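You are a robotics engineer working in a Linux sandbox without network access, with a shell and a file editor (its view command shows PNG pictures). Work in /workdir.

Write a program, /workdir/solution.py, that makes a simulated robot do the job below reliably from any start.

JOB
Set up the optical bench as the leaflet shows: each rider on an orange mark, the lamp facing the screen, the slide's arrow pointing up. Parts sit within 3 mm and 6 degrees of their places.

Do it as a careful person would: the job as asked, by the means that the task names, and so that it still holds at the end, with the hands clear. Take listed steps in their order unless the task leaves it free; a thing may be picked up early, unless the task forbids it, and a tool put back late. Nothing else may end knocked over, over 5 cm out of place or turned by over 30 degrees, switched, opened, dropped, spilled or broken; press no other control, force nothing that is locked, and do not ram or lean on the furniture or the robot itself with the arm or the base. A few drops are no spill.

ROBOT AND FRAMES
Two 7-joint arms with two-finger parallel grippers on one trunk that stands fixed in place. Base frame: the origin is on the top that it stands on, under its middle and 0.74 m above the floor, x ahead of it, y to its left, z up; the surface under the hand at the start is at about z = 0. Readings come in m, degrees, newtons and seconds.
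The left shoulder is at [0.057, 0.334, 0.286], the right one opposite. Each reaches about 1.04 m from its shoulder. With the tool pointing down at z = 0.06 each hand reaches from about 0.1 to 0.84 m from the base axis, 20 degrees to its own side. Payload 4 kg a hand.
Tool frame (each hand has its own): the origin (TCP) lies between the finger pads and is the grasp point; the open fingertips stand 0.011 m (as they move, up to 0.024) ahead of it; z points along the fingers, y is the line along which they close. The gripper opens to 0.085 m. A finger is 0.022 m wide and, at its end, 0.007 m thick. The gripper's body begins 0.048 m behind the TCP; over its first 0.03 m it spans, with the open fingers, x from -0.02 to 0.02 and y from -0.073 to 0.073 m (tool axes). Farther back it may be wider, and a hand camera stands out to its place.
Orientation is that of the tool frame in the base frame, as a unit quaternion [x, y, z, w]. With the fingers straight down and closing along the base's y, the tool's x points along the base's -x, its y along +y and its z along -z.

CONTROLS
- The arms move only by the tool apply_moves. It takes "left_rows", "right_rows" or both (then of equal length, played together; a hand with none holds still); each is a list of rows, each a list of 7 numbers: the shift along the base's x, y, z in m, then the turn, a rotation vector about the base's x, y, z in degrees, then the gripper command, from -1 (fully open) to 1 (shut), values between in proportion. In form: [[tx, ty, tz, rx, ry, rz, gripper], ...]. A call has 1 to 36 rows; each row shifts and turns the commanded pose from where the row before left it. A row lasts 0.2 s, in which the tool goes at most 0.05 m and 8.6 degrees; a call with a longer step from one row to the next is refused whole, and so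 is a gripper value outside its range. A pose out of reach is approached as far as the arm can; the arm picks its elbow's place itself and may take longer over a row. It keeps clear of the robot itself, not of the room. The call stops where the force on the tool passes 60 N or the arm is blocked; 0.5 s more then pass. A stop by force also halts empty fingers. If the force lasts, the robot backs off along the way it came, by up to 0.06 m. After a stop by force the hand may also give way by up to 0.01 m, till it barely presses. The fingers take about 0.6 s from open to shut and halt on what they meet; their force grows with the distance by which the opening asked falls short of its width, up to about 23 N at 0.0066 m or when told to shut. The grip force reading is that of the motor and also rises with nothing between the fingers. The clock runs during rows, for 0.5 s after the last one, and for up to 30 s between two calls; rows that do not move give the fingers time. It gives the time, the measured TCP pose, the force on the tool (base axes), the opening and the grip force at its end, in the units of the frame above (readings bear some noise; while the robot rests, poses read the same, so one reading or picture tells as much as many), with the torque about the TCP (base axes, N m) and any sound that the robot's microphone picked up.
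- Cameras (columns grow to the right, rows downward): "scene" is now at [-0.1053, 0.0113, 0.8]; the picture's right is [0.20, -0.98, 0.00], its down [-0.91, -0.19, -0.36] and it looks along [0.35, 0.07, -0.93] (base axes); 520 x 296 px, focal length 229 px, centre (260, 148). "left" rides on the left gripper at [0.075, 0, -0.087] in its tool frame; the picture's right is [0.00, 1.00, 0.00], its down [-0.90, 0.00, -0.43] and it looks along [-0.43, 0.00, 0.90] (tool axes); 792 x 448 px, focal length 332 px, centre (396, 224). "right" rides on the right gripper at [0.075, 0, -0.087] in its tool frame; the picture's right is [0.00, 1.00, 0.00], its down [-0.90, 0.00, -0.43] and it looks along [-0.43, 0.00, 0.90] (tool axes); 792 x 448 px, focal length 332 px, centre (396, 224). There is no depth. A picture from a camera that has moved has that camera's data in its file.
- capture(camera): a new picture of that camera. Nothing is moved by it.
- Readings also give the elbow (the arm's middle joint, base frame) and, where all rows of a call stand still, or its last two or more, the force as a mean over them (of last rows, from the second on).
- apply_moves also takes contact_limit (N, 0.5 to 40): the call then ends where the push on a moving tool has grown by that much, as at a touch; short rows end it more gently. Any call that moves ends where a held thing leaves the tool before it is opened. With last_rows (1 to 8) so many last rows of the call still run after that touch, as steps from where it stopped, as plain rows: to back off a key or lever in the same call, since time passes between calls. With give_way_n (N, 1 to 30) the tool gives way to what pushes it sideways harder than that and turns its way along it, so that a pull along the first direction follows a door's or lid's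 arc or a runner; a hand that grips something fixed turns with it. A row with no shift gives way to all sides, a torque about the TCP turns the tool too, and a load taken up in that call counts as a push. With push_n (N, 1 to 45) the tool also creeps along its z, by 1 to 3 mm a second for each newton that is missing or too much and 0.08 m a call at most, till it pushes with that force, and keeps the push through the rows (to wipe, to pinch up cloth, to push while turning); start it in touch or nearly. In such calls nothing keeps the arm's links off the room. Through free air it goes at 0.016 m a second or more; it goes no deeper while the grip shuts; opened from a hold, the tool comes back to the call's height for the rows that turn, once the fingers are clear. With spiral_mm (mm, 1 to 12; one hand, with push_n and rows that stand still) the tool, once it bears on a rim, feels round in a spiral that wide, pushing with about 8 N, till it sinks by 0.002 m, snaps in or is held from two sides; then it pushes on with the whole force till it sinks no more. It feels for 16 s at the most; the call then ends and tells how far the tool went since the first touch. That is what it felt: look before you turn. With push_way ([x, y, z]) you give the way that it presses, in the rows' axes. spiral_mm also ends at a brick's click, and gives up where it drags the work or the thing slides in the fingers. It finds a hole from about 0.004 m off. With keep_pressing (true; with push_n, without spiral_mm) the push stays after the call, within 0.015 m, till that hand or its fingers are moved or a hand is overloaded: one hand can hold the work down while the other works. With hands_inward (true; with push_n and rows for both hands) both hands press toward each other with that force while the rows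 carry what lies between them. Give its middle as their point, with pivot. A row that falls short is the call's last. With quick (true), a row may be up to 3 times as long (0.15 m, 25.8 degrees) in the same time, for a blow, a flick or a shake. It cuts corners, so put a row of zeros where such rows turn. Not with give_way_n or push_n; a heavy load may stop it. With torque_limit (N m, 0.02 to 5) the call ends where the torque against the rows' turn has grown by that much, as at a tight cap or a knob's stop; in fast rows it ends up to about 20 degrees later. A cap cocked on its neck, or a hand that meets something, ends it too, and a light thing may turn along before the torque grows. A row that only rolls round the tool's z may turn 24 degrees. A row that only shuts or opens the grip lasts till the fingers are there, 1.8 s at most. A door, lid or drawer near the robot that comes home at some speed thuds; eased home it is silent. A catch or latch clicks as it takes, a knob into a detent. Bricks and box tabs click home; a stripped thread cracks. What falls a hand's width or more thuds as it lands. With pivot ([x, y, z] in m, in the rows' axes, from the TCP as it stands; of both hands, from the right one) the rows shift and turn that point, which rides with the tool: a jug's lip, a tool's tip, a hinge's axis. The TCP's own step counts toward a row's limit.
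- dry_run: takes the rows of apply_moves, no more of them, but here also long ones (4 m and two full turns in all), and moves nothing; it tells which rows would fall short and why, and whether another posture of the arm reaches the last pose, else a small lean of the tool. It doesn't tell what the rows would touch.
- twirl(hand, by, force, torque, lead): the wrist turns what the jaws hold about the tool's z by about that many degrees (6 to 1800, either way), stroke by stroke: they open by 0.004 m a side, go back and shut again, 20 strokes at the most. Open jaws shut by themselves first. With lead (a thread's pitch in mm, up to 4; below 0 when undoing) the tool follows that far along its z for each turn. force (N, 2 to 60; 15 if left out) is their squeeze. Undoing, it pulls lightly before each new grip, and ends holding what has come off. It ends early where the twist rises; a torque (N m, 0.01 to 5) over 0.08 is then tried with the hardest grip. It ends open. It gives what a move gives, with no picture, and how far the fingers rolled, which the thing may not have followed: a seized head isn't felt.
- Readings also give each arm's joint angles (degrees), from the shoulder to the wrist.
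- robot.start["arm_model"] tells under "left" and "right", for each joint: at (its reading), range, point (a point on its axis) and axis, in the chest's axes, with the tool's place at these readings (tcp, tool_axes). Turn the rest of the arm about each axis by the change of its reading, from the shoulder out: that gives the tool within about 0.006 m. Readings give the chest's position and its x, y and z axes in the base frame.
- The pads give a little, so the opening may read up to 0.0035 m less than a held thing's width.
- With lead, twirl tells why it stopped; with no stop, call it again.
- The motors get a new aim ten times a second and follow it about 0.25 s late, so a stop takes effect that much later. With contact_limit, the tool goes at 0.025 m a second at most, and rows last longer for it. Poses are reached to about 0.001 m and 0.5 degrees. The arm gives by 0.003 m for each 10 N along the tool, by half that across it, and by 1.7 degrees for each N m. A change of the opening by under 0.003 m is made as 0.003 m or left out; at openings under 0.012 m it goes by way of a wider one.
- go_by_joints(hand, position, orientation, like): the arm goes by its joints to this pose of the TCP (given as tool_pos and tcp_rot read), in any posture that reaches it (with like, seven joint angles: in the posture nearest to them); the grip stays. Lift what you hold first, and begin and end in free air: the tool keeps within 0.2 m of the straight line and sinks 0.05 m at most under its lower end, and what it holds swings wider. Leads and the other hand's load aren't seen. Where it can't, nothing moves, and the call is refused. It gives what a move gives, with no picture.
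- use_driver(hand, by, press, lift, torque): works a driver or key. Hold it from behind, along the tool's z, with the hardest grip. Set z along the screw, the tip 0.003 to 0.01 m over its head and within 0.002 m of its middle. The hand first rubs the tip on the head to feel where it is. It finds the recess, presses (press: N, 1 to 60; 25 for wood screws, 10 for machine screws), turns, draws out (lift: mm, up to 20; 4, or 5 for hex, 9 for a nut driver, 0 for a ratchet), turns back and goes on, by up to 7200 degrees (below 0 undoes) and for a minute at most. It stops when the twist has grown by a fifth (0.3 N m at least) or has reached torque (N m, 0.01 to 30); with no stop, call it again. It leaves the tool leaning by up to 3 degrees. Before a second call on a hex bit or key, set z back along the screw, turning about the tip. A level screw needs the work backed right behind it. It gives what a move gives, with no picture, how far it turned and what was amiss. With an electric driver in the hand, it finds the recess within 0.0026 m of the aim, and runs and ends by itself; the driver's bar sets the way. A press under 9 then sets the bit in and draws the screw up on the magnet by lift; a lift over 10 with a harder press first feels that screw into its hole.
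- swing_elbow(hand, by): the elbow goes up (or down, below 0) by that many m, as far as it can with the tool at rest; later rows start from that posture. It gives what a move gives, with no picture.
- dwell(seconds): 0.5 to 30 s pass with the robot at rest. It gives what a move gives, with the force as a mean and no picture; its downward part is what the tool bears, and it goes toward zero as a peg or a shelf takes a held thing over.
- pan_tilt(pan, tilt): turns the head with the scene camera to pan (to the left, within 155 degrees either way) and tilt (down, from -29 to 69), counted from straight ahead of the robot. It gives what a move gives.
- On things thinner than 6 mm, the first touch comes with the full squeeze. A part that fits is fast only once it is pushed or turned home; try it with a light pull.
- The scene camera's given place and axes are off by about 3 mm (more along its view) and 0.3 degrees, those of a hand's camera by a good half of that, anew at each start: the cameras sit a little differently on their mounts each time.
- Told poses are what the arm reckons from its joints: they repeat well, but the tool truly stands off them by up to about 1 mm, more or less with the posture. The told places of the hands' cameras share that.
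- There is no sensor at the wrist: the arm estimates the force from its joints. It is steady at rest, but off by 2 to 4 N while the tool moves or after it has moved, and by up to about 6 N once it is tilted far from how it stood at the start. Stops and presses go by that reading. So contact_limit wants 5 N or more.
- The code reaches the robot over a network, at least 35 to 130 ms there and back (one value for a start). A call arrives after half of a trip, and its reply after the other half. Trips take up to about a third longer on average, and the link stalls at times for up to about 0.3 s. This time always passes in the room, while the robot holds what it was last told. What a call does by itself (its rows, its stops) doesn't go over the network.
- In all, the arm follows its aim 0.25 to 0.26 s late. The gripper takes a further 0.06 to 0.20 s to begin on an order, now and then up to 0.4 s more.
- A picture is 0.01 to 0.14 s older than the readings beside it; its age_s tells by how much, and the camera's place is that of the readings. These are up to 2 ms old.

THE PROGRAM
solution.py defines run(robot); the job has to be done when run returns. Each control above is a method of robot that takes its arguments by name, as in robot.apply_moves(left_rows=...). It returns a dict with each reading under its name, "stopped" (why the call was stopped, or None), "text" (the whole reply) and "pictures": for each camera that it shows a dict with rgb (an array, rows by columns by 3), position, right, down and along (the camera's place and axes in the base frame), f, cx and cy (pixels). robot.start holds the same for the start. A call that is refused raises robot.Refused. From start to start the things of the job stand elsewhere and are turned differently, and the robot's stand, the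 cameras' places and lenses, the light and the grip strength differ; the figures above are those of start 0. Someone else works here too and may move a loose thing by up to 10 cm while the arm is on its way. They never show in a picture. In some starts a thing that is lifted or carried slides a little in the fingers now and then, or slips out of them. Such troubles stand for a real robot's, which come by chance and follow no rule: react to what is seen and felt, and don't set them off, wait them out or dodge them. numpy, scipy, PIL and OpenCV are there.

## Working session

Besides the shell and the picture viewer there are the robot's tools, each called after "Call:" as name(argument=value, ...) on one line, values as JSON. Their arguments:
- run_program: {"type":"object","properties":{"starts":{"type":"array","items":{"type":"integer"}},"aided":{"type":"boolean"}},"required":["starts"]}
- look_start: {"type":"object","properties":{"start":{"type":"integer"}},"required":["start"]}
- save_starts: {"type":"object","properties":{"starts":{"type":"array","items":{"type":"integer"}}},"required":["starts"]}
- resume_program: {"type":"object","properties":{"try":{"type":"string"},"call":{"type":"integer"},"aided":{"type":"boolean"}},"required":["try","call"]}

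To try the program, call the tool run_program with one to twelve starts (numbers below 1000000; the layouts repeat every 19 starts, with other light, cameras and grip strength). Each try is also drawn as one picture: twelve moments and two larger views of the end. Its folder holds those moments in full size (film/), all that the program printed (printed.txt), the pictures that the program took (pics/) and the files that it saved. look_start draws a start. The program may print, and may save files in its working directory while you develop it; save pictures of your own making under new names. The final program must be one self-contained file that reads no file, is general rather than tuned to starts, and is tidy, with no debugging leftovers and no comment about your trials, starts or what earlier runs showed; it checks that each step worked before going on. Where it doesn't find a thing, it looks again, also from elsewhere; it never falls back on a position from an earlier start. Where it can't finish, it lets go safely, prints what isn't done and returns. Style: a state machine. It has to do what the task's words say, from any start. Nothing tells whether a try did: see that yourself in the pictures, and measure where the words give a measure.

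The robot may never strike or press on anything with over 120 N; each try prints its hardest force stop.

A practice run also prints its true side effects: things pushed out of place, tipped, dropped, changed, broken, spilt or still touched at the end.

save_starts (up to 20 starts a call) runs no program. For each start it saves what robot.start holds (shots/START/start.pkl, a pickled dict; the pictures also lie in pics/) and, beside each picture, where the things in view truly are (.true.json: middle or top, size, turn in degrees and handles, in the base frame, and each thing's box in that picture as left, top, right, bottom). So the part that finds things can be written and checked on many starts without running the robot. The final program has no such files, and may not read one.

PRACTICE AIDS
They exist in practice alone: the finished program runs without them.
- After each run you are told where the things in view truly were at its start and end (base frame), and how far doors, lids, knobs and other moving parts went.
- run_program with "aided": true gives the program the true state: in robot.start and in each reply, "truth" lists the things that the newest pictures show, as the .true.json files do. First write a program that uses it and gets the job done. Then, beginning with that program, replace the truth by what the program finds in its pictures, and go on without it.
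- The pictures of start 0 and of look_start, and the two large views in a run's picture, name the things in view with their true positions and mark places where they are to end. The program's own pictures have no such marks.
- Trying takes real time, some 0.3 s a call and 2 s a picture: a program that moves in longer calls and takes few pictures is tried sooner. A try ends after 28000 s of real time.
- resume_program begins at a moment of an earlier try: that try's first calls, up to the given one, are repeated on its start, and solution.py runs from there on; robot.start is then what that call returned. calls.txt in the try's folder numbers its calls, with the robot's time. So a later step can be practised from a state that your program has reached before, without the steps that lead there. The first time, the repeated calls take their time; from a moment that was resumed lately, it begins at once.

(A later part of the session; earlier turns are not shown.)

View /workdir/runs/013_start7/film.png

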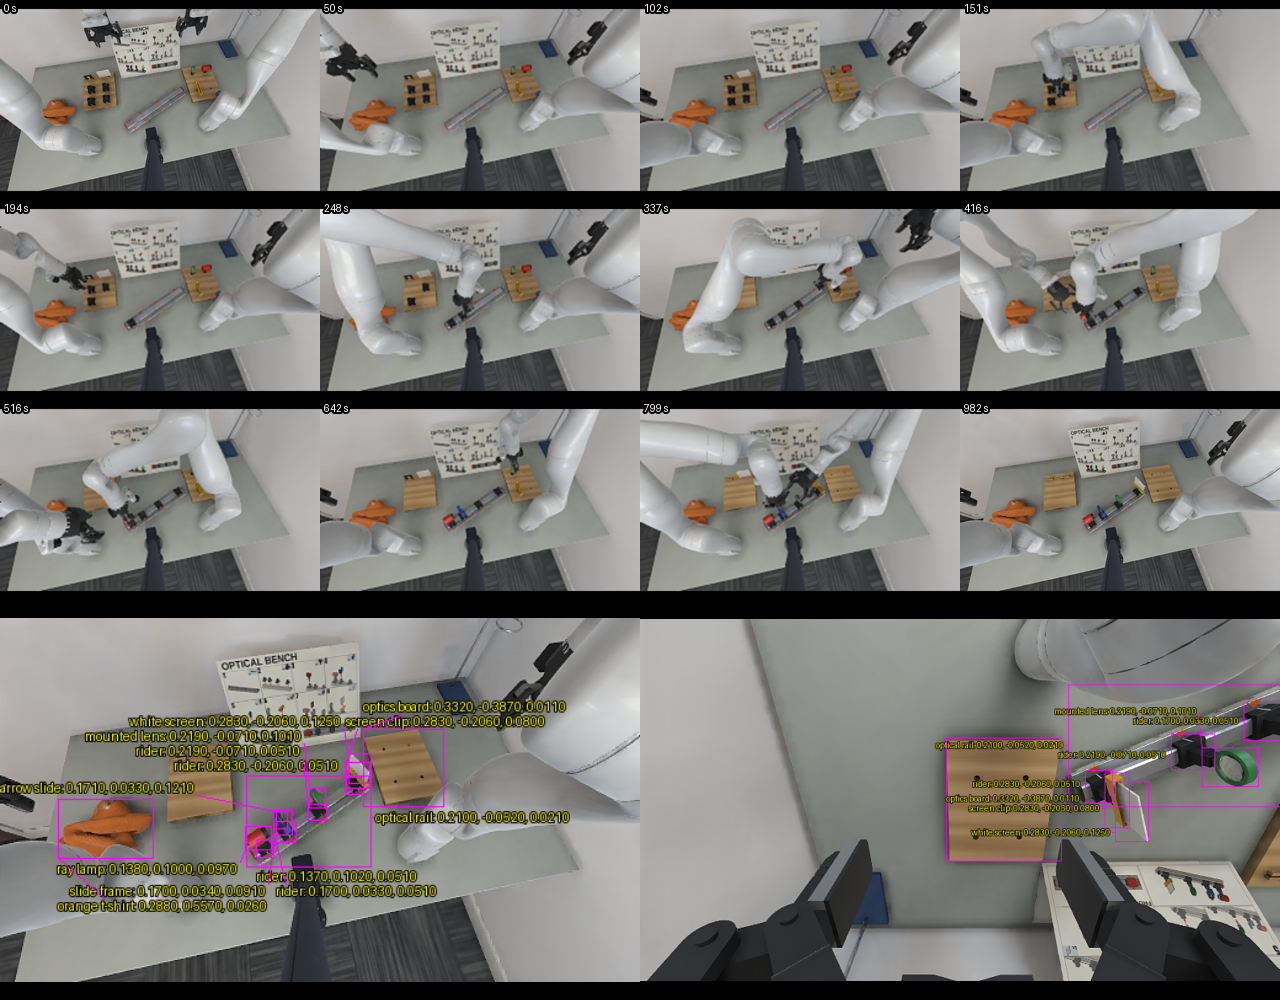

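```bash
cd /workdir && cut -c1-230 runs/013_start7/log.txt | grep -v "loose\|follow" | head -170
```

```text
    0 SURVEY None call 0
    0 SEARCH None call 0
   87    stock True seated [] missing [] marks [-169.7  -95.1   20.   170.1] ['leaflet', 'clutter', 'clutter', 'clutter', 'board', 'board', 'wall', 'wall']
   87 CHOOSE  call 16
   91    visit right w 22 open 42 lean 15 cost 0.4 margin 3.0 p=[322.6 235.1  71.9] r=[-179.8   15.2  -89.4] 
   91 APPROACH rider at mark 1 call 16
  112 GRASP rider at mark 1 call 22
  126    width 22.0
  126 CARRY rider at mark 1 call 28
  140    visit right w 22 open 42 lean 15 cost 0.2 margin 3.0 p=[139.5  98.6  79.4] r=[-180.    14.9  -64.8] obs
  140 ALIGN rider at mark 1 call 30
  142    stack [31, 32] rel p=[ 0.9  0.2 80.1] r=[-0.1 -0.2 -0.3] doubt 0.26 rail s0.84/0.95 rider s0.95/0.91 [rail err [0.2 1.3 0.3] yaw 0.1 tilt 0.0/0] [rider err [-0.3  2.4 -0.7] yaw -0.1 tilt 0.2/0]
  150    stack [35, 36] rel p=[ 0.6  0.4 16.8] r=[-0.  -0.1 -0.3] doubt 0.20 rail s0.88/0.95 rider s0.97/0.82 [rail err [0.5 1.8 0.6] yaw 0.2 tilt 0.0/0] [rider err [-0.2  2.  -0.7] yaw -0.1 tilt 0.1/0]
  150 INSERT rider at mark 1 call 36
  160    stack [39, 40] rel p=[ 0.1  0.3 -0.4] r=[ 0.1 -0.4  0.2] doubt 0.21 rail s0.86/0.95 rider s0.81/0.73 [rail err [0.8 1.8 0.7] yaw 0.3 tilt 0.0/0] [rider err [ 0.6  2.4 -0.7] yaw 0.4 tilt 0.4/0]
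  160 TRIM rider at mark 1 call 40
  160 RELEASE rider at mark 1 call 40
  166 CHECK rider at mark 1 call 43
  168    stack [44, 45] rel p=[ 0.1  0.5 -0.2] r=[ 0.3 -0.2  0.1] doubt 0.25 rail s0.86/0.91 rider s0.81/0.92 [rail err [0.5 1.3 0. ] yaw 0.2 tilt 0.0/0] [rider err [ 0.6  2.1 -1.3] yaw 0.3 tilt 0.3/0]
  168 CHOOSE  call 45
  169    visit left w 22 open 42 lean 14 cost 0.1 margin 3.0 p=[406.6 331.5  72.8] r=[179.7  14.3  90.2] obs
  169 APPROACH rider at mark 2 call 45
  180 GRASP rider at mark 2 call 52
  194    width 22.0
  194 CARRY rider at mark 2 call 58
  213    visit left w 22 open 42 lean 15 cost 0.3 margin 3.0 p=[171.5  32.3  75.4] r=[-180.    14.5  -64.8] obs
  213 ALIGN rider at mark 2 call 63
  215    stack [64, 65] rel p=[-0.5  1.  80.6] r=[-0.1 -0.2  0. ] doubt 0.27 rail s0.28/0.98 rider s0.91/0.97 [rail err [ 0.1 -1.1 -0.4] yaw 0.2 tilt 0.0/0] [rider err [-0.7 -0.1 -0.9] yaw 0.2 tilt 0.2/0]
  223    stack [68, 69] rel p=[ 0.   0.1 16.3] r=[-0.  -0.2 -0. ] doubt 0.26 rail s0.70/0.88 rider s0.80/0.78 [rail err [ 0.3 -0.5  0.3] yaw 0.3 tilt 0.0/0] [rider err [-0.2 -0.4 -0.5] yaw 0.2 tilt 0.2/0]
  223 INSERT rider at mark 2 call 69
  233    stack [72, 73] rel p=[0.3 0.3 0. ] r=[ 0.  -0.3 -0.1] doubt 0.26 rail s0.70/0.91 rider s0.69/0.77 [rail err [ 0.3 -0.4  0.2] yaw 0.3 tilt 0.0/0] [rider err [ 0.1 -0.4 -0.9] yaw 0.2 tilt 0.3/0]
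  233 TRIM rider at mark 2 call 73
  233 RELEASE rider at mark 2 call 73
  240 CHECK rider at mark 2 call 76
  241    stack [77, 78] rel p=[0.5 0.5 0.1] r=[ 0.2 -0.2 -0. ] doubt 0.28 rail s0.70/0.96 rider s0.69/0.95 [rail err [ 0.1 -0.5 -0.2] yaw 0.2 tilt 0.0/0] [rider err [ 0.1 -0.6 -1.2] yaw 0.2 tilt 0.3/0]
  241 CHOOSE  call 78
  242    visit left w 22 open 42 lean 15 cost 0.2 margin 3.0 p=[407.3 235.3  72.7] r=[-179.8   14.8  -89.9] obs
  242 APPROACH rider at mark 3 call 78
  253 GRASP rider at mark 3 call 84
  267    width 22.0
  267 CARRY rider at mark 3 call 90
  282    visit left w 22 open 42 lean 15 cost 0.2 margin 3.0 p=[219.8 -73.1  75.1] r=[-180.    14.6  -64.8] obs
  282 ALIGN rider at mark 3 call 93
  284    stack [94, 95] rel p=[ 1.1  0.2 80.6] r=[ 0.2 -0.5 -0.2] doubt 0.26 rail s0.08/0.94 rider s0.89/0.93 [rail err [ 0.3 -0.9 -0.3] yaw 0.2 tilt 0.0/0] [rider err [ 0.3  0.2 -0.7] yaw -0.0 tilt 0.5/0]
  293    stack [98, 99] rel p=[ 0.8  0.1 16.4] r=[-0.3 -0.2 -0.2] doubt 0.26 rail s0.58/0.86 rider s0.80/0.88 [rail err [ 0.2 -0.9 -0. ] yaw 0.2 tilt 0.0/0] [rider err [ 0.2 -0.6 -0.8] yaw 0.0 tilt 0.3/0]
  293 INSERT rider at mark 3 call 99
  303    stack [102, 103] rel p=[-0.   0.1  0.2] r=[ 0.1  0.1 -0.2] doubt 0.26 rail s0.68/0.93 rider s0.72/0.79 [rail err [ 0.1 -0.5  0.1] yaw 0.2 tilt 0.0/0] [rider err [-0.3 -0.6 -0.8] yaw 0.0 tilt 0.2/0]
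  303 TRIM rider at mark 3 call 103
  303 RELEASE rider at mark 3 call 103
  309 CHECK rider at mark 3 call 106
  310    stack [107, 108] rel p=[0.4 0.5 0.1] r=[ 0.1 -0.2 -0.1] doubt 0.28 rail s0.68/0.88 rider s0.67/0.95 [rail err [-0.2 -0.5 -0.2] yaw 0.2 tilt 0.0/0] [rider err [-0.1 -0.7 -1.2] yaw 0.1 tilt 0.2/0]
  311 CHOOSE  call 108
  312    visit left w 22 open 42 lean 15 cost 0.3 margin 3.0 p=[325.5 327.8  72.4] r=[179.9  14.9  -0. ] obs
  312 APPROACH rider at mark 4 call 108
  321 GRASP rider at mark 4 call 113
  332    width 22.0
  332 CARRY rider at mark 4 call 119
  352    visit left w 22 open 42 lean 15 cost 0.3 margin 3.0 p=[ 279.1 -208.    75.7] r=[ 180.    15.2 -154.8] obs
  352 ALIGN rider at mark 4 call 122
  354    stack [123, 124] rel p=[ 0.3 -0.9 80.7] r=[ 0.3 -0.   0.1] doubt 0.22 rail s0.49/0.92 rider s0.62/0.94 [rail err [ 0.8  0.  -0.2] yaw 0.1 tilt 0.0/0] [rider err [ 0.2  0.3 -0.7] yaw 0.3 tilt 0.3/1]
  362    stack [127, 128] rel p=[-0.1 -0.4 16.4] r=[ 0.  -0.1  0.2] doubt 0.17 rail s0.33/0.85 rider s0.76/0.93 [rail err [ 1.2 -0.   0.3] yaw -0.0 tilt 0.0/0] [rider err [ 0.5 -0.3 -0.4] yaw 0.2 tilt 0.0/0]
  362 INSERT rider at mark 4 call 128
  370    stack [131, 132] rel p=[ 0.1 -0.2 -0. ] r=[-0.1 -0.1  0.3] doubt 0.18 rail s0.43/0.82 rider s0.66/0.94 [rail err [ 1.3 -0.   0.4] yaw -0.0 tilt 0.0/0] [rider err [ 1.  -0.3 -0.7] yaw 0.2 tilt 0.1/0]
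  370 TRIM rider at mark 4 call 132
  370 RELEASE rider at mark 4 call 132
  376 CHECK rider at mark 4 call 135
  377    stack [136, 137] rel p=[ 0.  -0.3  0.2] r=[ 0.4 -0.1  0.3] doubt 0.23 rail s0.54/0.96 rider s0.56/0.98 [rail err [ 1.1 -0.1 -0.2] yaw -0.1 tilt 0.0/0] [rider err [ 0.3 -0.5 -1.2] yaw 0.2 tilt 0.4/0]
  377 CHOOSE  call 137
  378    visit right w 40 open 60 lean 14 cost 0.1 margin 3.0 p=[ 401.3 -428.4   84.2] r=[-179.7   13.9  -89.6] obs
  378 APPROACH lamp at mark 1 call 137
  393 GRASP lamp at mark 1 call 145
  405    width 39.7
  405 CARRY lamp at mark 1 call 151
  427    visit right w 40 open 60 lean 16 cost 0.3 margin 3.0 p=[139.2 102.6 130.5] r=[179.9  15.9 -65.1] obs
  427 ALIGN lamp at mark 1 call 157
  430    stack [158, 159] rel p=[-0.9  3.9 57.2] r=[ 3.7  0.8 -0.4] doubt 0.28 rail s0.97/0.95 rider s0.78/0.95 lamp s0.54/0.74 [rider err [ 0.5  2.1 -1. ] yaw 0.2 tilt 0.1/0] [lamp err [ 0.4  2.  -0.4] yaw -0.3 tilt 3.8/4]
  437    stack [162, 163] rel p=[ 0.5 -0.7 27.4] r=[-0.1 -0.1  0.1] doubt 0.24 rail s0.97/0.93 rider s0.79/0.91 lamp s0.68/0.75 [rider err [ 0.8  2.1 -0.9] yaw 0.2 tilt 0.1/0] [lamp err [ 0.2  1.6 -0.1] yaw 0.1 tilt 0.1/0]
  437 INSERT lamp at mark 1 call 163
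  448    stack [166, 167] rel p=[-1.   2.   0.5] r=[ 2.7  0.6 -0.1] doubt 0.60 rail s0.97/0.93 rider s0.75/0.95 lamp s0.51/0.83 [rider err [ 0.3  0.8 -0.8] yaw 0.0 tilt 0.0/0] [lamp err [ 0.7  2.2 -0.9] yaw 0.1 tilt 2.8/0]
  448 TRIM lamp at mark 1 call 167
  448 RELEASE lamp at mark 1 call 167
  454 CHECK lamp at mark 1 call 170
  456    stack [171, 172] rel p=[-0.8  2.   0.7] r=[ 2.8  1.  -0.2] doubt 0.82 rail s0.97/0.96 rider s0.76/0.93 lamp s0.76/0.85 [rider err [ 0.2  1.2 -0.8] yaw 0.1 tilt 0.0/0] [lamp err [ 0.8  2.3 -0.7] yaw 0.0 tilt 2.9/0]
  456 CHOOSE  call 172
  456    visit right w 40 open 60 lean 12 cost 0.1 margin 3.0 p=[139.3 105.9 131.2] r=[167.8   1.  -65. ] obs
  456 APPROACH lamp at mark 1 call 172
  470 GRASP lamp at mark 1 call 179
  480    width 39.1
  480 CARRY lamp at mark 1 call 185
  515    visit right w 40 open 60 lean 16 cost 0.0 margin 3.0 p=[139.1 107.  129.1] r=[164.4  -0.3 -64.7] obs
  515 ALIGN lamp at mark 1 call 189
  519    stack [190, 191] rel p=[ 0.4  0.1 59.3] r=[-0.   0.3 -0.1] doubt 0.45 rail s0.96/0.75 rider s0.98/0.93 lamp s0.82/0.68 [rider err [-0.1  1.2 -0.5] yaw -0.1 tilt 0.0/0] [lamp err [0.1 1.9 0.2] yaw 0.1 tilt 0.3/0]
  527    stack [194, 195] rel p=[ 0.5  0.6 26. ] r=[ 0.2 -0.4 -0.1] doubt 0.44 rail s0.96/0.69 rider s0.97/0.91 lamp s0.81/0.54 [rider err [-0.1  1.3 -0.6] yaw 0.0 tilt 0.0/0] [lamp err [ 0.3  1.4 -1.1] yaw 0.2 tilt 0.5/0]
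  527 INSERT lamp at mark 1 call 195
  538    stack [198, 199] rel p=[-0.9 -0.6 -0.6] r=[-1.2  1.  -0.4] doubt 1.05 rail s0.96/0.75 rider s0.97/0.92 lamp s0.85/0.78 [rider err [1.  1.3 0.2] yaw 0.1 tilt 0.1/0] [lamp err [ 0.5  1.9 -1. ] yaw -0.0 tilt 1.6/0]
  538 TRIM lamp at mark 1 call 199
  538 RELEASE lamp at mark 1 call 199
  545 CHECK lamp at mark 1 call 202
  547    stack [203, 204] rel p=[-0.3 -1.2 -0.4] r=[-1.8 -0.6 -0.2] doubt 0.79 rail s0.95/0.71 rider s0.97/0.89 lamp s0.91/0.65 [rider err [ 0.5  1.5 -0. ] yaw 0.2 tilt 0.0/0] [lamp err [-0.4  1.9 -1. ] yaw 0.3 tilt 1.9/0]
  547 CHOOSE  call 204
  548    visit right w 60 open 80 lean 15 cost 1.1 margin 3.0 p=[ 192.9 -450.9   70.3] r=[-179.9   14.6  -74.4] obs
  548 APPROACH frame at mark 2 call 204
  579 GRASP frame at mark 2 call 214
  590    width 60.1
  590 CARRY frame at mark 2 call 220
  612    visit right w 60 open 80 lean 16 cost 0.4 margin 3.0 p=[169.8  36.3 123.8] r=[179.9  15.7 115.4] obs
  612 ALIGN frame at mark 2 call 222
  615    stack [223, 224] rel p=[-0.9  0.8 60.7] r=[ 0.2 -0.3 -0.1] doubt 0.25 rail s0.93/0.91 rider s0.69/0.94 frame s0.90/0.91 [rider err [-0.2 -0.7 -1.7] yaw 0.3 tilt 0.1/0] [frame err [-0.  -0.4 -1. ] yaw 0.3 tilt 0.4/1]
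  621    stack [227, 228] rel p=[ 0.2 -0.1 26.8] r=[-0.2  0.  -0.1] doubt 0.22 rail s0.93/0.69 rider s0.73/0.92 frame s0.93/0.96 [rider err [-0.3 -0.8 -2.1] yaw 0.5 tilt 0.0/0] [frame err [-0.3 -1.  -1.2] yaw 0.2 tilt 0.2/0]
  621 INSERT frame at mark 2 call 228
  631    stack [231, 232] rel p=[-0.3  0.6  0.7] r=[-0.1  0.1 -0.2] doubt 0.59 rail s0.93/0.00 rider s0.75/0.00 frame s0.88/0.82 [rider err [-0.5 -0.2 -1.8] yaw 0.4 tilt 0.0/0] [frame err [-0.1 -0.6 -1.1] yaw 0.2 tilt 0.1/0]
  631 TRIM frame at mark 2 call 232
  631 RELEASE frame at mark 2 call 232
  637 CHECK frame at mark 2 call 235
  639    stack [236, 237] rel p=[-0.3  0.1  0.5] r=[-0.1 -0.2 -0.1] doubt 0.30 rail s0.90/0.91 rider s0.76/0.87 frame s0.90/0.93 [rider err [-0.5  0.2 -1.5] yaw 0.3 tilt 0.0/0] [frame err [-0.5 -0.4 -1.1] yaw 0.2 tilt 0.2/0]
  639 CHOOSE  call 237
  640    visit right w 56 open 76 lean 15 cost 0.2 margin 3.0 p=[ 401.5 -339.9   79.6] r=[-179.9   15.1   90.4] obs
  640 APPROACH lens at mark 3 call 237
  657 GRASP lens at mark 3 call 243
  669    width 55.5
  669 CARRY lens at mark 3 call 249
  680    visit right w 56 open 76 lean 15 cost 0.2 margin 3.0 p=[217.5 -68.7 127.3] r=[-180.    15.3  115.3] obs
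  680 ALIGN lens at mark 3 call 251
  682    stack [252, 253] rel p=[-0.9 -0.8 59.2] r=[-0.1  0.7 -0.1] doubt 0.27 rail s0.71/0.90 rider s0.84/0.97 lens s0.52/0.56 [rider err [-0.5 -0.4 -1.6] yaw 0.2 tilt 0.0/0] [lens err [-0.4 -0.2 -0.9] yaw 0.1 tilt 0.7/0]
  690    stack [256, 257] rel p=[-0.  -0.1 27.1] r=[ 0.  -0.  -0.2] doubt 0.23 rail s0.74/0.92 rider s0.88/0.96 lens s0.59/0.59 [rider err [-0.2 -0.6 -1.5] yaw 0.1 tilt 0.0/0] [lens err [-0.3 -0.6 -0.9] yaw 0.0 tilt 0.0/1]
  690 INSERT lens at mark 3 call 257
  701    stack [260, 261] rel p=[-0.1  0.7  0.8] r=[ 1.2  0.  -0. ] doubt 0.38 rail s0.74/0.92 rider s0.91/0.94 lens s0.74/0.51 [rider err [-0.6 -0.2 -1.3] yaw 0.1 tilt 0.0/0] [lens err [-0.4  0.  -1. ] yaw 0.1 tilt 1.2/1]
  701 TRIM lens at mark 3 call 261
  701 RELEASE lens at mark 3 call 261
  708 CHECK lens at mark 3 call 264
  709    stack [265, 266] rel p=[-0.   0.8  0.6] r=[ 1.1  0.3 -0.3] doubt 0.60 rail s0.74/0.88 rider s0.91/0.94 lens s0.81/0.83 [rider err [-0.7 -0.1 -1.8] yaw 0.1 tilt 0.1/0] [lens err [-0.3  0.  -1.8] yaw -0.2 tilt 1.2/0]
  709 CHOOSE  call 266
  709    visit right w 16 open 36 lean 14 cost 0.5 margin 3.0 p=[ 274.5 -340.9   63.5] r=[-179.7   14.4    0.3] obs
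  709 APPROACH clip at mark 4 call 266
  720 GRASP clip at mark 4 call 273
  733    width 18.0
  733 CARRY clip at mark 4 call 279
  745    visit right w 16 open 36 lean 16 cost 0.2 margin 3.0 p=[ 285.7 -204.8  110.5] r=[180.   16.3  25.2] obs
  745 ALIGN clip at mark 4 call 282
  747    stack [283, 284] rel p=[ 0.2 -0.8 59.2] r=[-1.4  0.1 -0.4] doubt 0.28 rail s0.63/0.93 rider s0.86/0.76 clip s0.90/0.92 [rider err [-0.4  1.1 -0.9] yaw 0.3 tilt 0.1/0] [clip err [-0.9  0.6 -0.7] yaw -0.1 tilt 1.4/2]
  753    stack [287, 288] rel p=[ 0.1 -0.3 26.5] r=[-0.4 -0.1  0.1] doubt 0.25 rail s0.60/0.93 rider s0.86/0.77 clip s0.84/0.93 [rider err [ 0.1  1.  -0.8] yaw 0.4 tilt 0.1/0] [clip err [-1.1  0.8 -0.3] yaw 0.5 tilt 0.4/0]
  753 INSERT clip at mark 4 call 288
  765    stack [291, 292] rel p=[ 0.6 -0.3  0.3] r=[-0.  -0.1 -0. ] doubt 0.25 rail s0.56/0.94 rider s0.86/0.78 clip s0.73/0.94 [rider err [-1.1  1.7 -1. ] yaw 0.5 tilt 0.1/0] [clip err [-1.1  1.1 -0.8] yaw 0.5 tilt 0.1/0]
  765 TRIM clip at mark 4 call 292
  765 RELEASE clip at mark 4 call 292
  771 CHECK clip at mark 4 call 295
  772    stack [296, 297] rel p=[0.4 0.  0.4] r=[ 0.  -0.1 -0.1] doubt 0.32 rail s0.54/0.90 rider s0.85/0.85 clip s0.86/0.96 [rider err [-1.1  1.6 -1.2] yaw 0.4 tilt 0.1/0] [clip err [-0.9  1.4 -0.9] yaw 0.4 tilt 0.1/0]
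  773 CHOOSE  call 297
  773    visit left w 3 open 23 lean 1 cost 0.3 margin 3.0 p=[496.7 341.7  73. ] r=[179.2  -0.6  90.2] obs
  773 APPROACH slide at mark 2 call 297
  787 GRASP slide at mark 2 call 304
  799    width 2.8
  799 CARRY slide at mark 2 call 310
  824    visit left w 3 open 23 lean 0 cost 0.4 margin 3.0 p=[168.9  32.9 146.1] r=[180.    0.4  25.2] obs
  824 ALIGN slide at mark 2 call 316
  826    stack [317, 318] rel p=[-0.3 -1.9 68.8] r=[-0.7  0.4  0.1] doubt 0.29 rail s0.86/0.93 rider s0.92/0.96 frame s0.95/0.95 slide s0.96/0.89 [frame err [ 0.6 -1.  -1.4] yaw 0.2 tilt 0.1/0] [slide err [ 0.1 -1.5 -0.7] yaw 0.3 
  832    stack [321, 322] rel p=[ 0.3 -0.2 36.5] r=[-0.3 -0.   0.1] doubt 0.23 rail s0.76/0.93 rider s0.93/0.85 frame s0.91/0.93 slide s0.94/0.87 [frame err [ 0.4 -1.  -1. ] yaw 0.1 tilt 0.1/0] [slide err [ 0.4 -1.3 -0.5] yaw 0.3 
  832 INSERT slide at mark 2 call 322
  846    stack [325, 326] rel p=[ 0.7 -0.1  0. ] r=[-0.2 -0.1  0.2] doubt 0.40 rail s0.78/0.93 rider s0.95/0.80 frame s0.73/0.89 slide s0.55/0.63 [frame err [ 0.8 -1.1 -0.8] yaw 0.1 tilt 0.1/0] [slide err [ 0.1 -0.7 -0.8] yaw 0.3 
  846 TRIM slide at mark 2 call 326
  846 RELEASE slide at mark 2 call 326
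  852 CHECK slide at mark 2 call 329
  853    stack [330, 331] rel p=[ 0.2 -0.2  0.1] r=[ 0.   0.4 -0. ] doubt 0.41 rail s0.82/0.93 rider s0.94/0.88 frame s0.77/0.93 slide s0.82/0.89 [frame err [ 0.6 -1.4 -0.9] yaw 0.3 tilt 0.1/0] [slide err [-0.4 -0.8 -0.8] yaw 0.3 
  853 CHOOSE  call 331
  854    visit left w 3 open 23 lean 2 cost 0.2 margin 3.0 p=[496.9 238.8  90.8] r=[178.4  -0.3  90.4] obs
  854 APPROACH screen at mark 4 call 331
  867 GRASP screen at mark 4 call 338
  879    width 2.8
  879 CARRY screen at mark 4 call 344
  902    visit left w 3 open 23 lean 0 cost 0.2 margin 3.0 p=[ 282.  -204.3  157.5] r=[180.    0.   25.5] obs
```

```bash
cd /workdir && cat sh.py ld.py && tail -22 runs/013_start7/log.txt | cut -c1-260 && echo ---- && cut -c1-200 runs/013_start0/log.txt | grep -v "follow\|stack\|TRIM\|RELEASE\|CHOOSE" | cut -c1-150
```

```text
from ld import *
# usage: sh.py run n:tag ...   shows every view of the dumps with the bodies' outlines
def crop(v,bs,size=420,pad=25,wireit=True):
    P=np.vstack([carry(v.placed(b),b.shape.corners) for b in bs if b.name!='rail'] )
    px=np.clip(v.project(P)[0],0,v.size); c=(px.min(0)+px.max(0))/2; h=(px.max(0)-px.min(0)).max()/2+pad; s=size/(2*h)
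    M=np.array([[s,0,-(c[0]-h)*s],[0,s,-(c[1]-h)*s]])
    im=cv2.warpAffine(np.clip(255*(np.clip(v.colour,0,255)/255.)**0.7,0,255).astype(np.uint8),M,(size,size),flags=cv2.INTER_CUBIC)
    if wireit:
        g=(lattice(np.arange(size),np.arange(size))[...,::-1].reshape(-1,2))/s+(c-h)
        d,p,n,w=v.cast(bs+v.robot,g); lab=np.where(w<len(bs),w*20+p,-20).reshape(size,size)
        e=(lab!=np.roll(lab,1,0))|(lab!=np.roll(lab,1,1)); e&=(np.add.outer(np.arange(size),np.arange(size))%3==0); im[e]=(0,255,255)
    im=np.ascontiguousarray(im[::-1,::-1]) if v.camera[2,1]>0 else im
    cv2.putText(im,str(v.n),(4,16),0,0.5,(255,255,0)); return im
if __name__=='__main__':
    ims=[]
    for a in sys.argv[2:]:
        n,tag=a.split(':'); D=ld(sys.argv[1],int(n),{'f':'follow','s':'stack'}[tag]); bs=D['bodies'][1:]
        ims+=[crop(v,bs) for v in D['views']]
    sheet(ims,4)
from dv import *
import glob,sys,time
def mkb(t):
    n,p,h,so=t
    return Body(n,KINDS[n].shape if so is None else Shape([Solid(c,Paint(q)) for c,q in so[0]],so[1]),p,h)
def rundir(r): return glob.glob(f'/workdir/runs/{r}*')[0] if isinstance(r,str) else r
def loadv(R,d):
    caps=[int(l.split()[0]) for l in open(R+'/calls.txt') if l.strip().endswith('capture')]
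    F=sorted((x for x in glob.glob(R+'/pics/*.png') if not x.split('/')[-1].startswith('000')),key=lambda x:int(x.split('/')[-1].split('_')[0]))
    f=F[d['k'] if 'k' in d else caps.index(d['n'])][:-4]; assert f.endswith(d['hand']),(f,d['n']); p=json.load(open(f+'.json')); p['rgb']=np.array(Image.open(f+'.png').convert('RGB'))
    if 'f' not in p: print(p.keys())
    h=d['hand']; robot=[Body('hand',hand_at(d['widths'][k]),np.eye(4),k) for k in HANDS]+arm_bodies(OTHER[h],d['joints'],d['tools'][OTHER[h]])+TRUNK
    v=View(p,d['camera'],d['tools'],robot).balance(d['bal']); v.hand=h; v.n=d['n']; return v
def ld(r,n,tag):
    R=rundir(r); D=pickle.load(open(f'{R}/d{n:04d}_{tag}.pkl','rb'))
    D['views']=[loadv(R,d) for d in D['views']]; D['bodies']=[mkb(b) for b in D['bodies']]; D['things']=[mkb(b) for b in D['things']]
    return D
def others(D,bodies): return [t for t in D['things'] if not any(t.name==b.name and b.hand is None and length(t.middle-b.middle)<0.015 for b in bodies)]
  879    width 2.8
  879 CARRY screen at mark 4 call 344
  902    visit left w 3 open 23 lean 0 cost 0.2 margin 3.0 p=[ 282.  -204.3  157.5] r=[180.    0.   25.5] obs
  902 ALIGN screen at mark 4 call 348
  904    follow [349, 350] screen left sup 0.98 match -0.30 shown 199 moved [-0.8 -0.   0.6] 0.4 [screen err [ 0.5 -0.9 -0.2] yaw -0.5 tilt 0.2/0]
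  904    stack [349, 350] rel p=[-1.9 -0.3 52.6] r=[-0.2 -0.   0.2] doubt 0.27 rail s0.78/0.85 rider s0.70/0.93 clip s0.81/0.69 screen s0.96/0.96 [clip err [ 0.1 -0.7 -1.3] yaw 0.4 tilt 0.0/0] [screen err [ 0.1 -1.1 -0.7] yaw -0.5 tilt 0.2/0]
  910    follow [353, 354] screen left sup 0.95 match -0.24 shown 220 moved [ 0.1 -0.  -0.2] 0.1 [screen err [ 0.9 -1.1 -0.8] yaw -0.5 tilt 0.1/0]
  910    stack [353, 354] rel p=[-0.8 -0.1 20.8] r=[-0.  -0.   0.2] doubt 0.21 rail s0.78/0.88 rider s0.72/0.88 clip s0.91/0.84 screen s0.89/0.98 [clip err [ 0.2 -0.9 -0.8] yaw 0.3 tilt 0.1/0] [screen err [ 0.8 -1.2 -1. ] yaw -0.5 tilt 0.0/0]
  910 INSERT screen at mark 4 call 354
  919    follow [357, 358] screen left sup 0.93 match -0.11 shown 153 moved [ 0.1 -0.  -0.2] 0.1 [screen err [ 0.3 -0.9 -0.2] yaw -0.5 tilt 0.1/0]
  919    stack [357, 358] rel p=[ 0.  -0.3  0.4] r=[-0.3  0.  -0. ] doubt 0.30 rail s0.78/0.67 rider s0.66/0.85 clip s0.93/0.67 screen s0.83/0.98 [clip err [ 0.3 -0.9 -0.7] yaw -0.5 tilt 0.2/0] [screen err [ 0.2 -1.  -0.3] yaw -0.5 tilt 0.3/0]
  919 TRIM screen at mark 4 call 358
  919 RELEASE screen at mark 4 call 358
  924 CHECK screen at mark 4 call 361
  925    stack [362, 363] rel p=[ 0.  -0.2  0.2] r=[ 0.2 -0.  -0. ] doubt 0.23 rail s0.77/0.80 rider s0.65/0.93 clip s0.92/0.68 screen s0.89/0.99 [clip err [ 0.3 -0.8 -1.2] yaw 0.2 tilt 0.2/0] [screen err [-0.  -0.9 -1. ] yaw 0.2 tilt 0.2/0]
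  926 CHOOSE  call 363
  926 SURVEY screen at mark 4 call 363
  926 SEARCH screen at mark 4 call 363
  985    stock True seated [0, 1, 2, 3, 4, 5, 6, 7, 8, 9] missing [] marks [-169.7  -95.1   20.   170.1] ['leaflet', 'clutter', 'clutter', 'clutter', 'board', 'board', 'wall', 'wall']
  985 CHOOSE  call 383
  985 FINISH screen at mark 4 call 383
  985 END {'go_by_joints': 411.48228096961975, 'go_by_joints#': 96, 'capture': 82.9850754737854, 'capture#': 133, 'apply_moves': 379.0643856525421, 'apply_moves#': 154} clock 982.2
----
    0 SURVEY None call 0
    0 SEARCH None call 0
   85    stock True seated [] missing [] marks [-169.8  -94.8   20.2  170.2] ['leaflet', 'clutter', 'clutter', 'board', 'board', 'wall', 'wall']
   85      loose lamp p=[ 397.5 -380.5   27.8] r=[  0.6  -0.2 -91.5]
   85      loose frame p=[ 266.8 -376.1   26.9] r=[ 0.5 -0.4 87.9]
   85      loose lens p=[ 182.3 -404.    11.7] r=[  69.3   -0.3 -161.1]
   85      loose clip p=[ 269.8 -286.4   27.5] r=[-0.3 -0.3 88.4]
   85      loose screen p=[370.6 313.7  21.5] r=[ 0.1 -0.1 -2. ]
   85      loose rider p=[195.1 319.8  20. ] r=[-0.1  0.2 87.9]
   85      loose rider p=[280.5 316.9  21. ] r=[  0.1  -0.  -92.3]
   85      loose rider p=[283.8 406.9  20.2] r=[ 0.1  0.2 88. ]
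   85      loose rider p=[198.8 409.7  20.1] r=[-0.6  0.9 88.1]
   85      loose slide p=[375.2 416.5  21.9] r=[ 0.5 -0.9 -1.8]
   87    visit right w 22 open 42 lean 15 cost 0.5 margin 3.0 p=[280.3 313.8  71.8] r=[-179.9   15.   -92.3] 
   87 APPROACH rider at mark 1 call 16
  108 GRASP rider at mark 1 call 22
  121    width 22.0
  121 CARRY rider at mark 1 call 28
  136    visit right w 22 open 42 lean 15 cost 0.1 margin 3.0 p=[332.4 165.   78.2] r=[-180.    15.   -78.5] obs
  136 ALIGN rider at mark 1 call 31
  147 INSERT rider at mark 1 call 37
  162 CHECK rider at mark 1 call 44
  164    visit right w 22 open 42 lean 15 cost 0.4 margin 3.0 p=[283.8 403.9  71. ] r=[179.9  14.8 -92. ] obs
  164 APPROACH rider at mark 2 call 46
  173 GRASP rider at mark 2 call 51
  187    width 22.0
  187 CARRY rider at mark 2 call 57
  204    visit right w 22 open 42 lean 15 cost 0.3 margin 3.0 p=[347.8  92.2  76.3] r=[180.   14.8 -78.4] obs
  204 ALIGN rider at mark 2 call 60
  214 INSERT rider at mark 2 call 66
  231 CHECK rider at mark 2 call 73
  233    visit right w 22 open 42 lean 15 cost 0.3 margin 3.0 p=[198.2 319.9  70.8] r=[179.7  14.9  -2.1] obs
  233 APPROACH rider at mark 3 call 75
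  244 GRASP rider at mark 3 call 80
  254    width 22.0
  254 CARRY rider at mark 3 call 86
  265    visit right w 22 open 42 lean 15 cost 0.2 margin 3.0 p=[372.6 -15.8  75.9] r=[-180.    14.8   11.5] obs
  265 ALIGN rider at mark 3 call 88
  278 INSERT rider at mark 3 call 97
  294 CHECK rider at mark 3 call 104
  296    visit left w 22 open 42 lean 31 cost 0.6 margin 3.0 p=[198.6 416.6  69.6] r=[179.3  30.9  87.8] obs
  296 APPROACH rider at mark 4 call 106
  307 GRASP rider at mark 4 call 113
  320    width 22.0
  320 CARRY rider at mark 4 call 119
  341    visit left w 22 open 42 lean 30 cost 0.4 margin 3.0 p=[ 397.4 -157.    74.3] r=[-180.    30.3  101.5] obs
  341 ALIGN rider at mark 4 call 123
  349 INSERT rider at mark 4 call 129
  364 CHECK rider at mark 4 call 136
  366    visit right w 40 open 60 lean 1 cost 0.3 margin 3.0 p=[ 397.  -378.2   83.4] r=[-179.4   -0.2  -91.5] obs
  366 APPROACH lamp at mark 1 call 138
  378 GRASP lamp at mark 1 call 146
  390    width 39.6
  390 CARRY lamp at mark 1 call 152
  404    visit right w 40 open 60 lean 2 cost 0.3 margin 3.0 p=[332.4 171.7 129.5] r=[-178.8   -1.2  -78.6] obs
  404 ALIGN lamp at mark 1 call 155
  414 INSERT lamp at mark 1 call 161
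  431 CHECK lamp at mark 1 call 168
  433    visit left w 60 open 80 lean 15 cost 0.4 margin 3.0 p=[ 267.3 -374.7   73.6] r=[179.4 -14.6 -92. ] obs
  433 APPROACH frame at mark 2 call 170
  446 GRASP frame at mark 2 call 178
  456    width 60.0
  456 CARRY frame at mark 2 call 184
  475    visit left w 60 open 80 lean 15 cost 0.4 margin 3.0 p=[346.5  97.8 122.8] r=[-180.   -14.9  -78.5] obs
  475 ALIGN frame at mark 2 call 189
  483 INSERT frame at mark 2 call 195
  497 CHECK frame at mark 2 call 202
  501    visit left w 56 open 76 lean 18 cost 0.7 margin 3.0 p=[ 171.5 -360.9   40.8] r=[170.3  15.1  16.4] obs
  501 APPROACH lens at mark 3 call 204
  519 GRASP lens at mark 3 call 212
  532    width 56.0
  532 CARRY lens at mark 3 call 218
  548    visit left w 56 open 76 lean 60 cost 0.5 margin 3.0 p=[357.2 -22.6 126.2] r=[-120.1    5.9  -68.6] obs
  548 ALIGN lens at mark 3 call 221
  558 INSERT lens at mark 3 call 227
  577 CHECK lens at mark 3 call 234
  578    visit left w 16 open 36 lean 0 cost 0.3 margin 3.0 p=[ 269.6 -286.5   64. ] r=[-179.7   -0.3   -1.6] obs
  578 APPROACH clip at mark 4 call 236
  588 GRASP clip at mark 4 call 243
  600    width 16.0
  600 CARRY clip at mark 4 call 249
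  613    visit left w 16 open 36 lean 2 cost 0.1 margin 3.0 p=[ 401.  -164.4  112.7] r=[180.    2.2  11.4] obs
  613 ALIGN clip at mark 4 call 252
  623 INSERT clip at mark 4 call 258
  631    STOPPED 260 apply_moves stopped in row 22 (left hand): the force on the tool changed by as much as was asked; the commanded pose now lies on 
  639 CHECK clip at mark 4 call 265
  642    visit left w 3 open 23 lean 1 cost 0.4 margin 3.0 p=[374.4 416.1  72.3] r=[179.1  -0.5  88.2] obs
  642 APPROACH slide at mark 2 call 267
  653 GRASP slide at mark 2 call 274
  665    width 2.8
  665 CARRY slide at mark 2 call 280
  687    visit left w 3 open 23 lean 0 cost 0.4 margin 3.0 p=[345.9  94.8 145.6] r=[180.   -0.5  11.3] obs
  687 ALIGN slide at mark 2 call 285
  696 INSERT slide at mark 2 call 291
  718 CHECK slide at mark 2 call 298
  721    visit left w 3 open 23 lean 0 cost 0.3 margin 3.0 p=[370.5 313.7  89.9] r=[179.9  -0.1  88. ] obs
  721 APPROACH screen at mark 4 call 300
  734 GRASP screen at mark 4 call 307
  745    width 2.8
  745 CARRY screen at mark 4 call 313
  770    visit left w 3 open 23 lean 0 cost 0.3 margin 3.0 p=[ 399.5 -165.4  157.6] r=[180.   -0.   11.5] obs
  770 ALIGN screen at mark 4 call 317
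  778 INSERT screen at mark 4 call 323
  794 CHECK screen at mark 4 call 330
  796 SURVEY screen at mark 4 call 332
  796 SEARCH screen at mark 4 call 332
  857    stock True seated [0, 1, 2, 3, 4, 5, 6, 7, 8, 9] missing [] marks [-169.8  -94.8   20.2  170.2] ['leaflet', 'clutter', 'clutter', 'board', 'b
  857 FINISH screen at mark 4 call 352
  857 END {'go_by_joints': 342.38776993751526, 'go_by_joints#': 86, 'capture': 77.31250977516174, 'capture#': 124, 'apply_moves': 346.41108441352844, 
```

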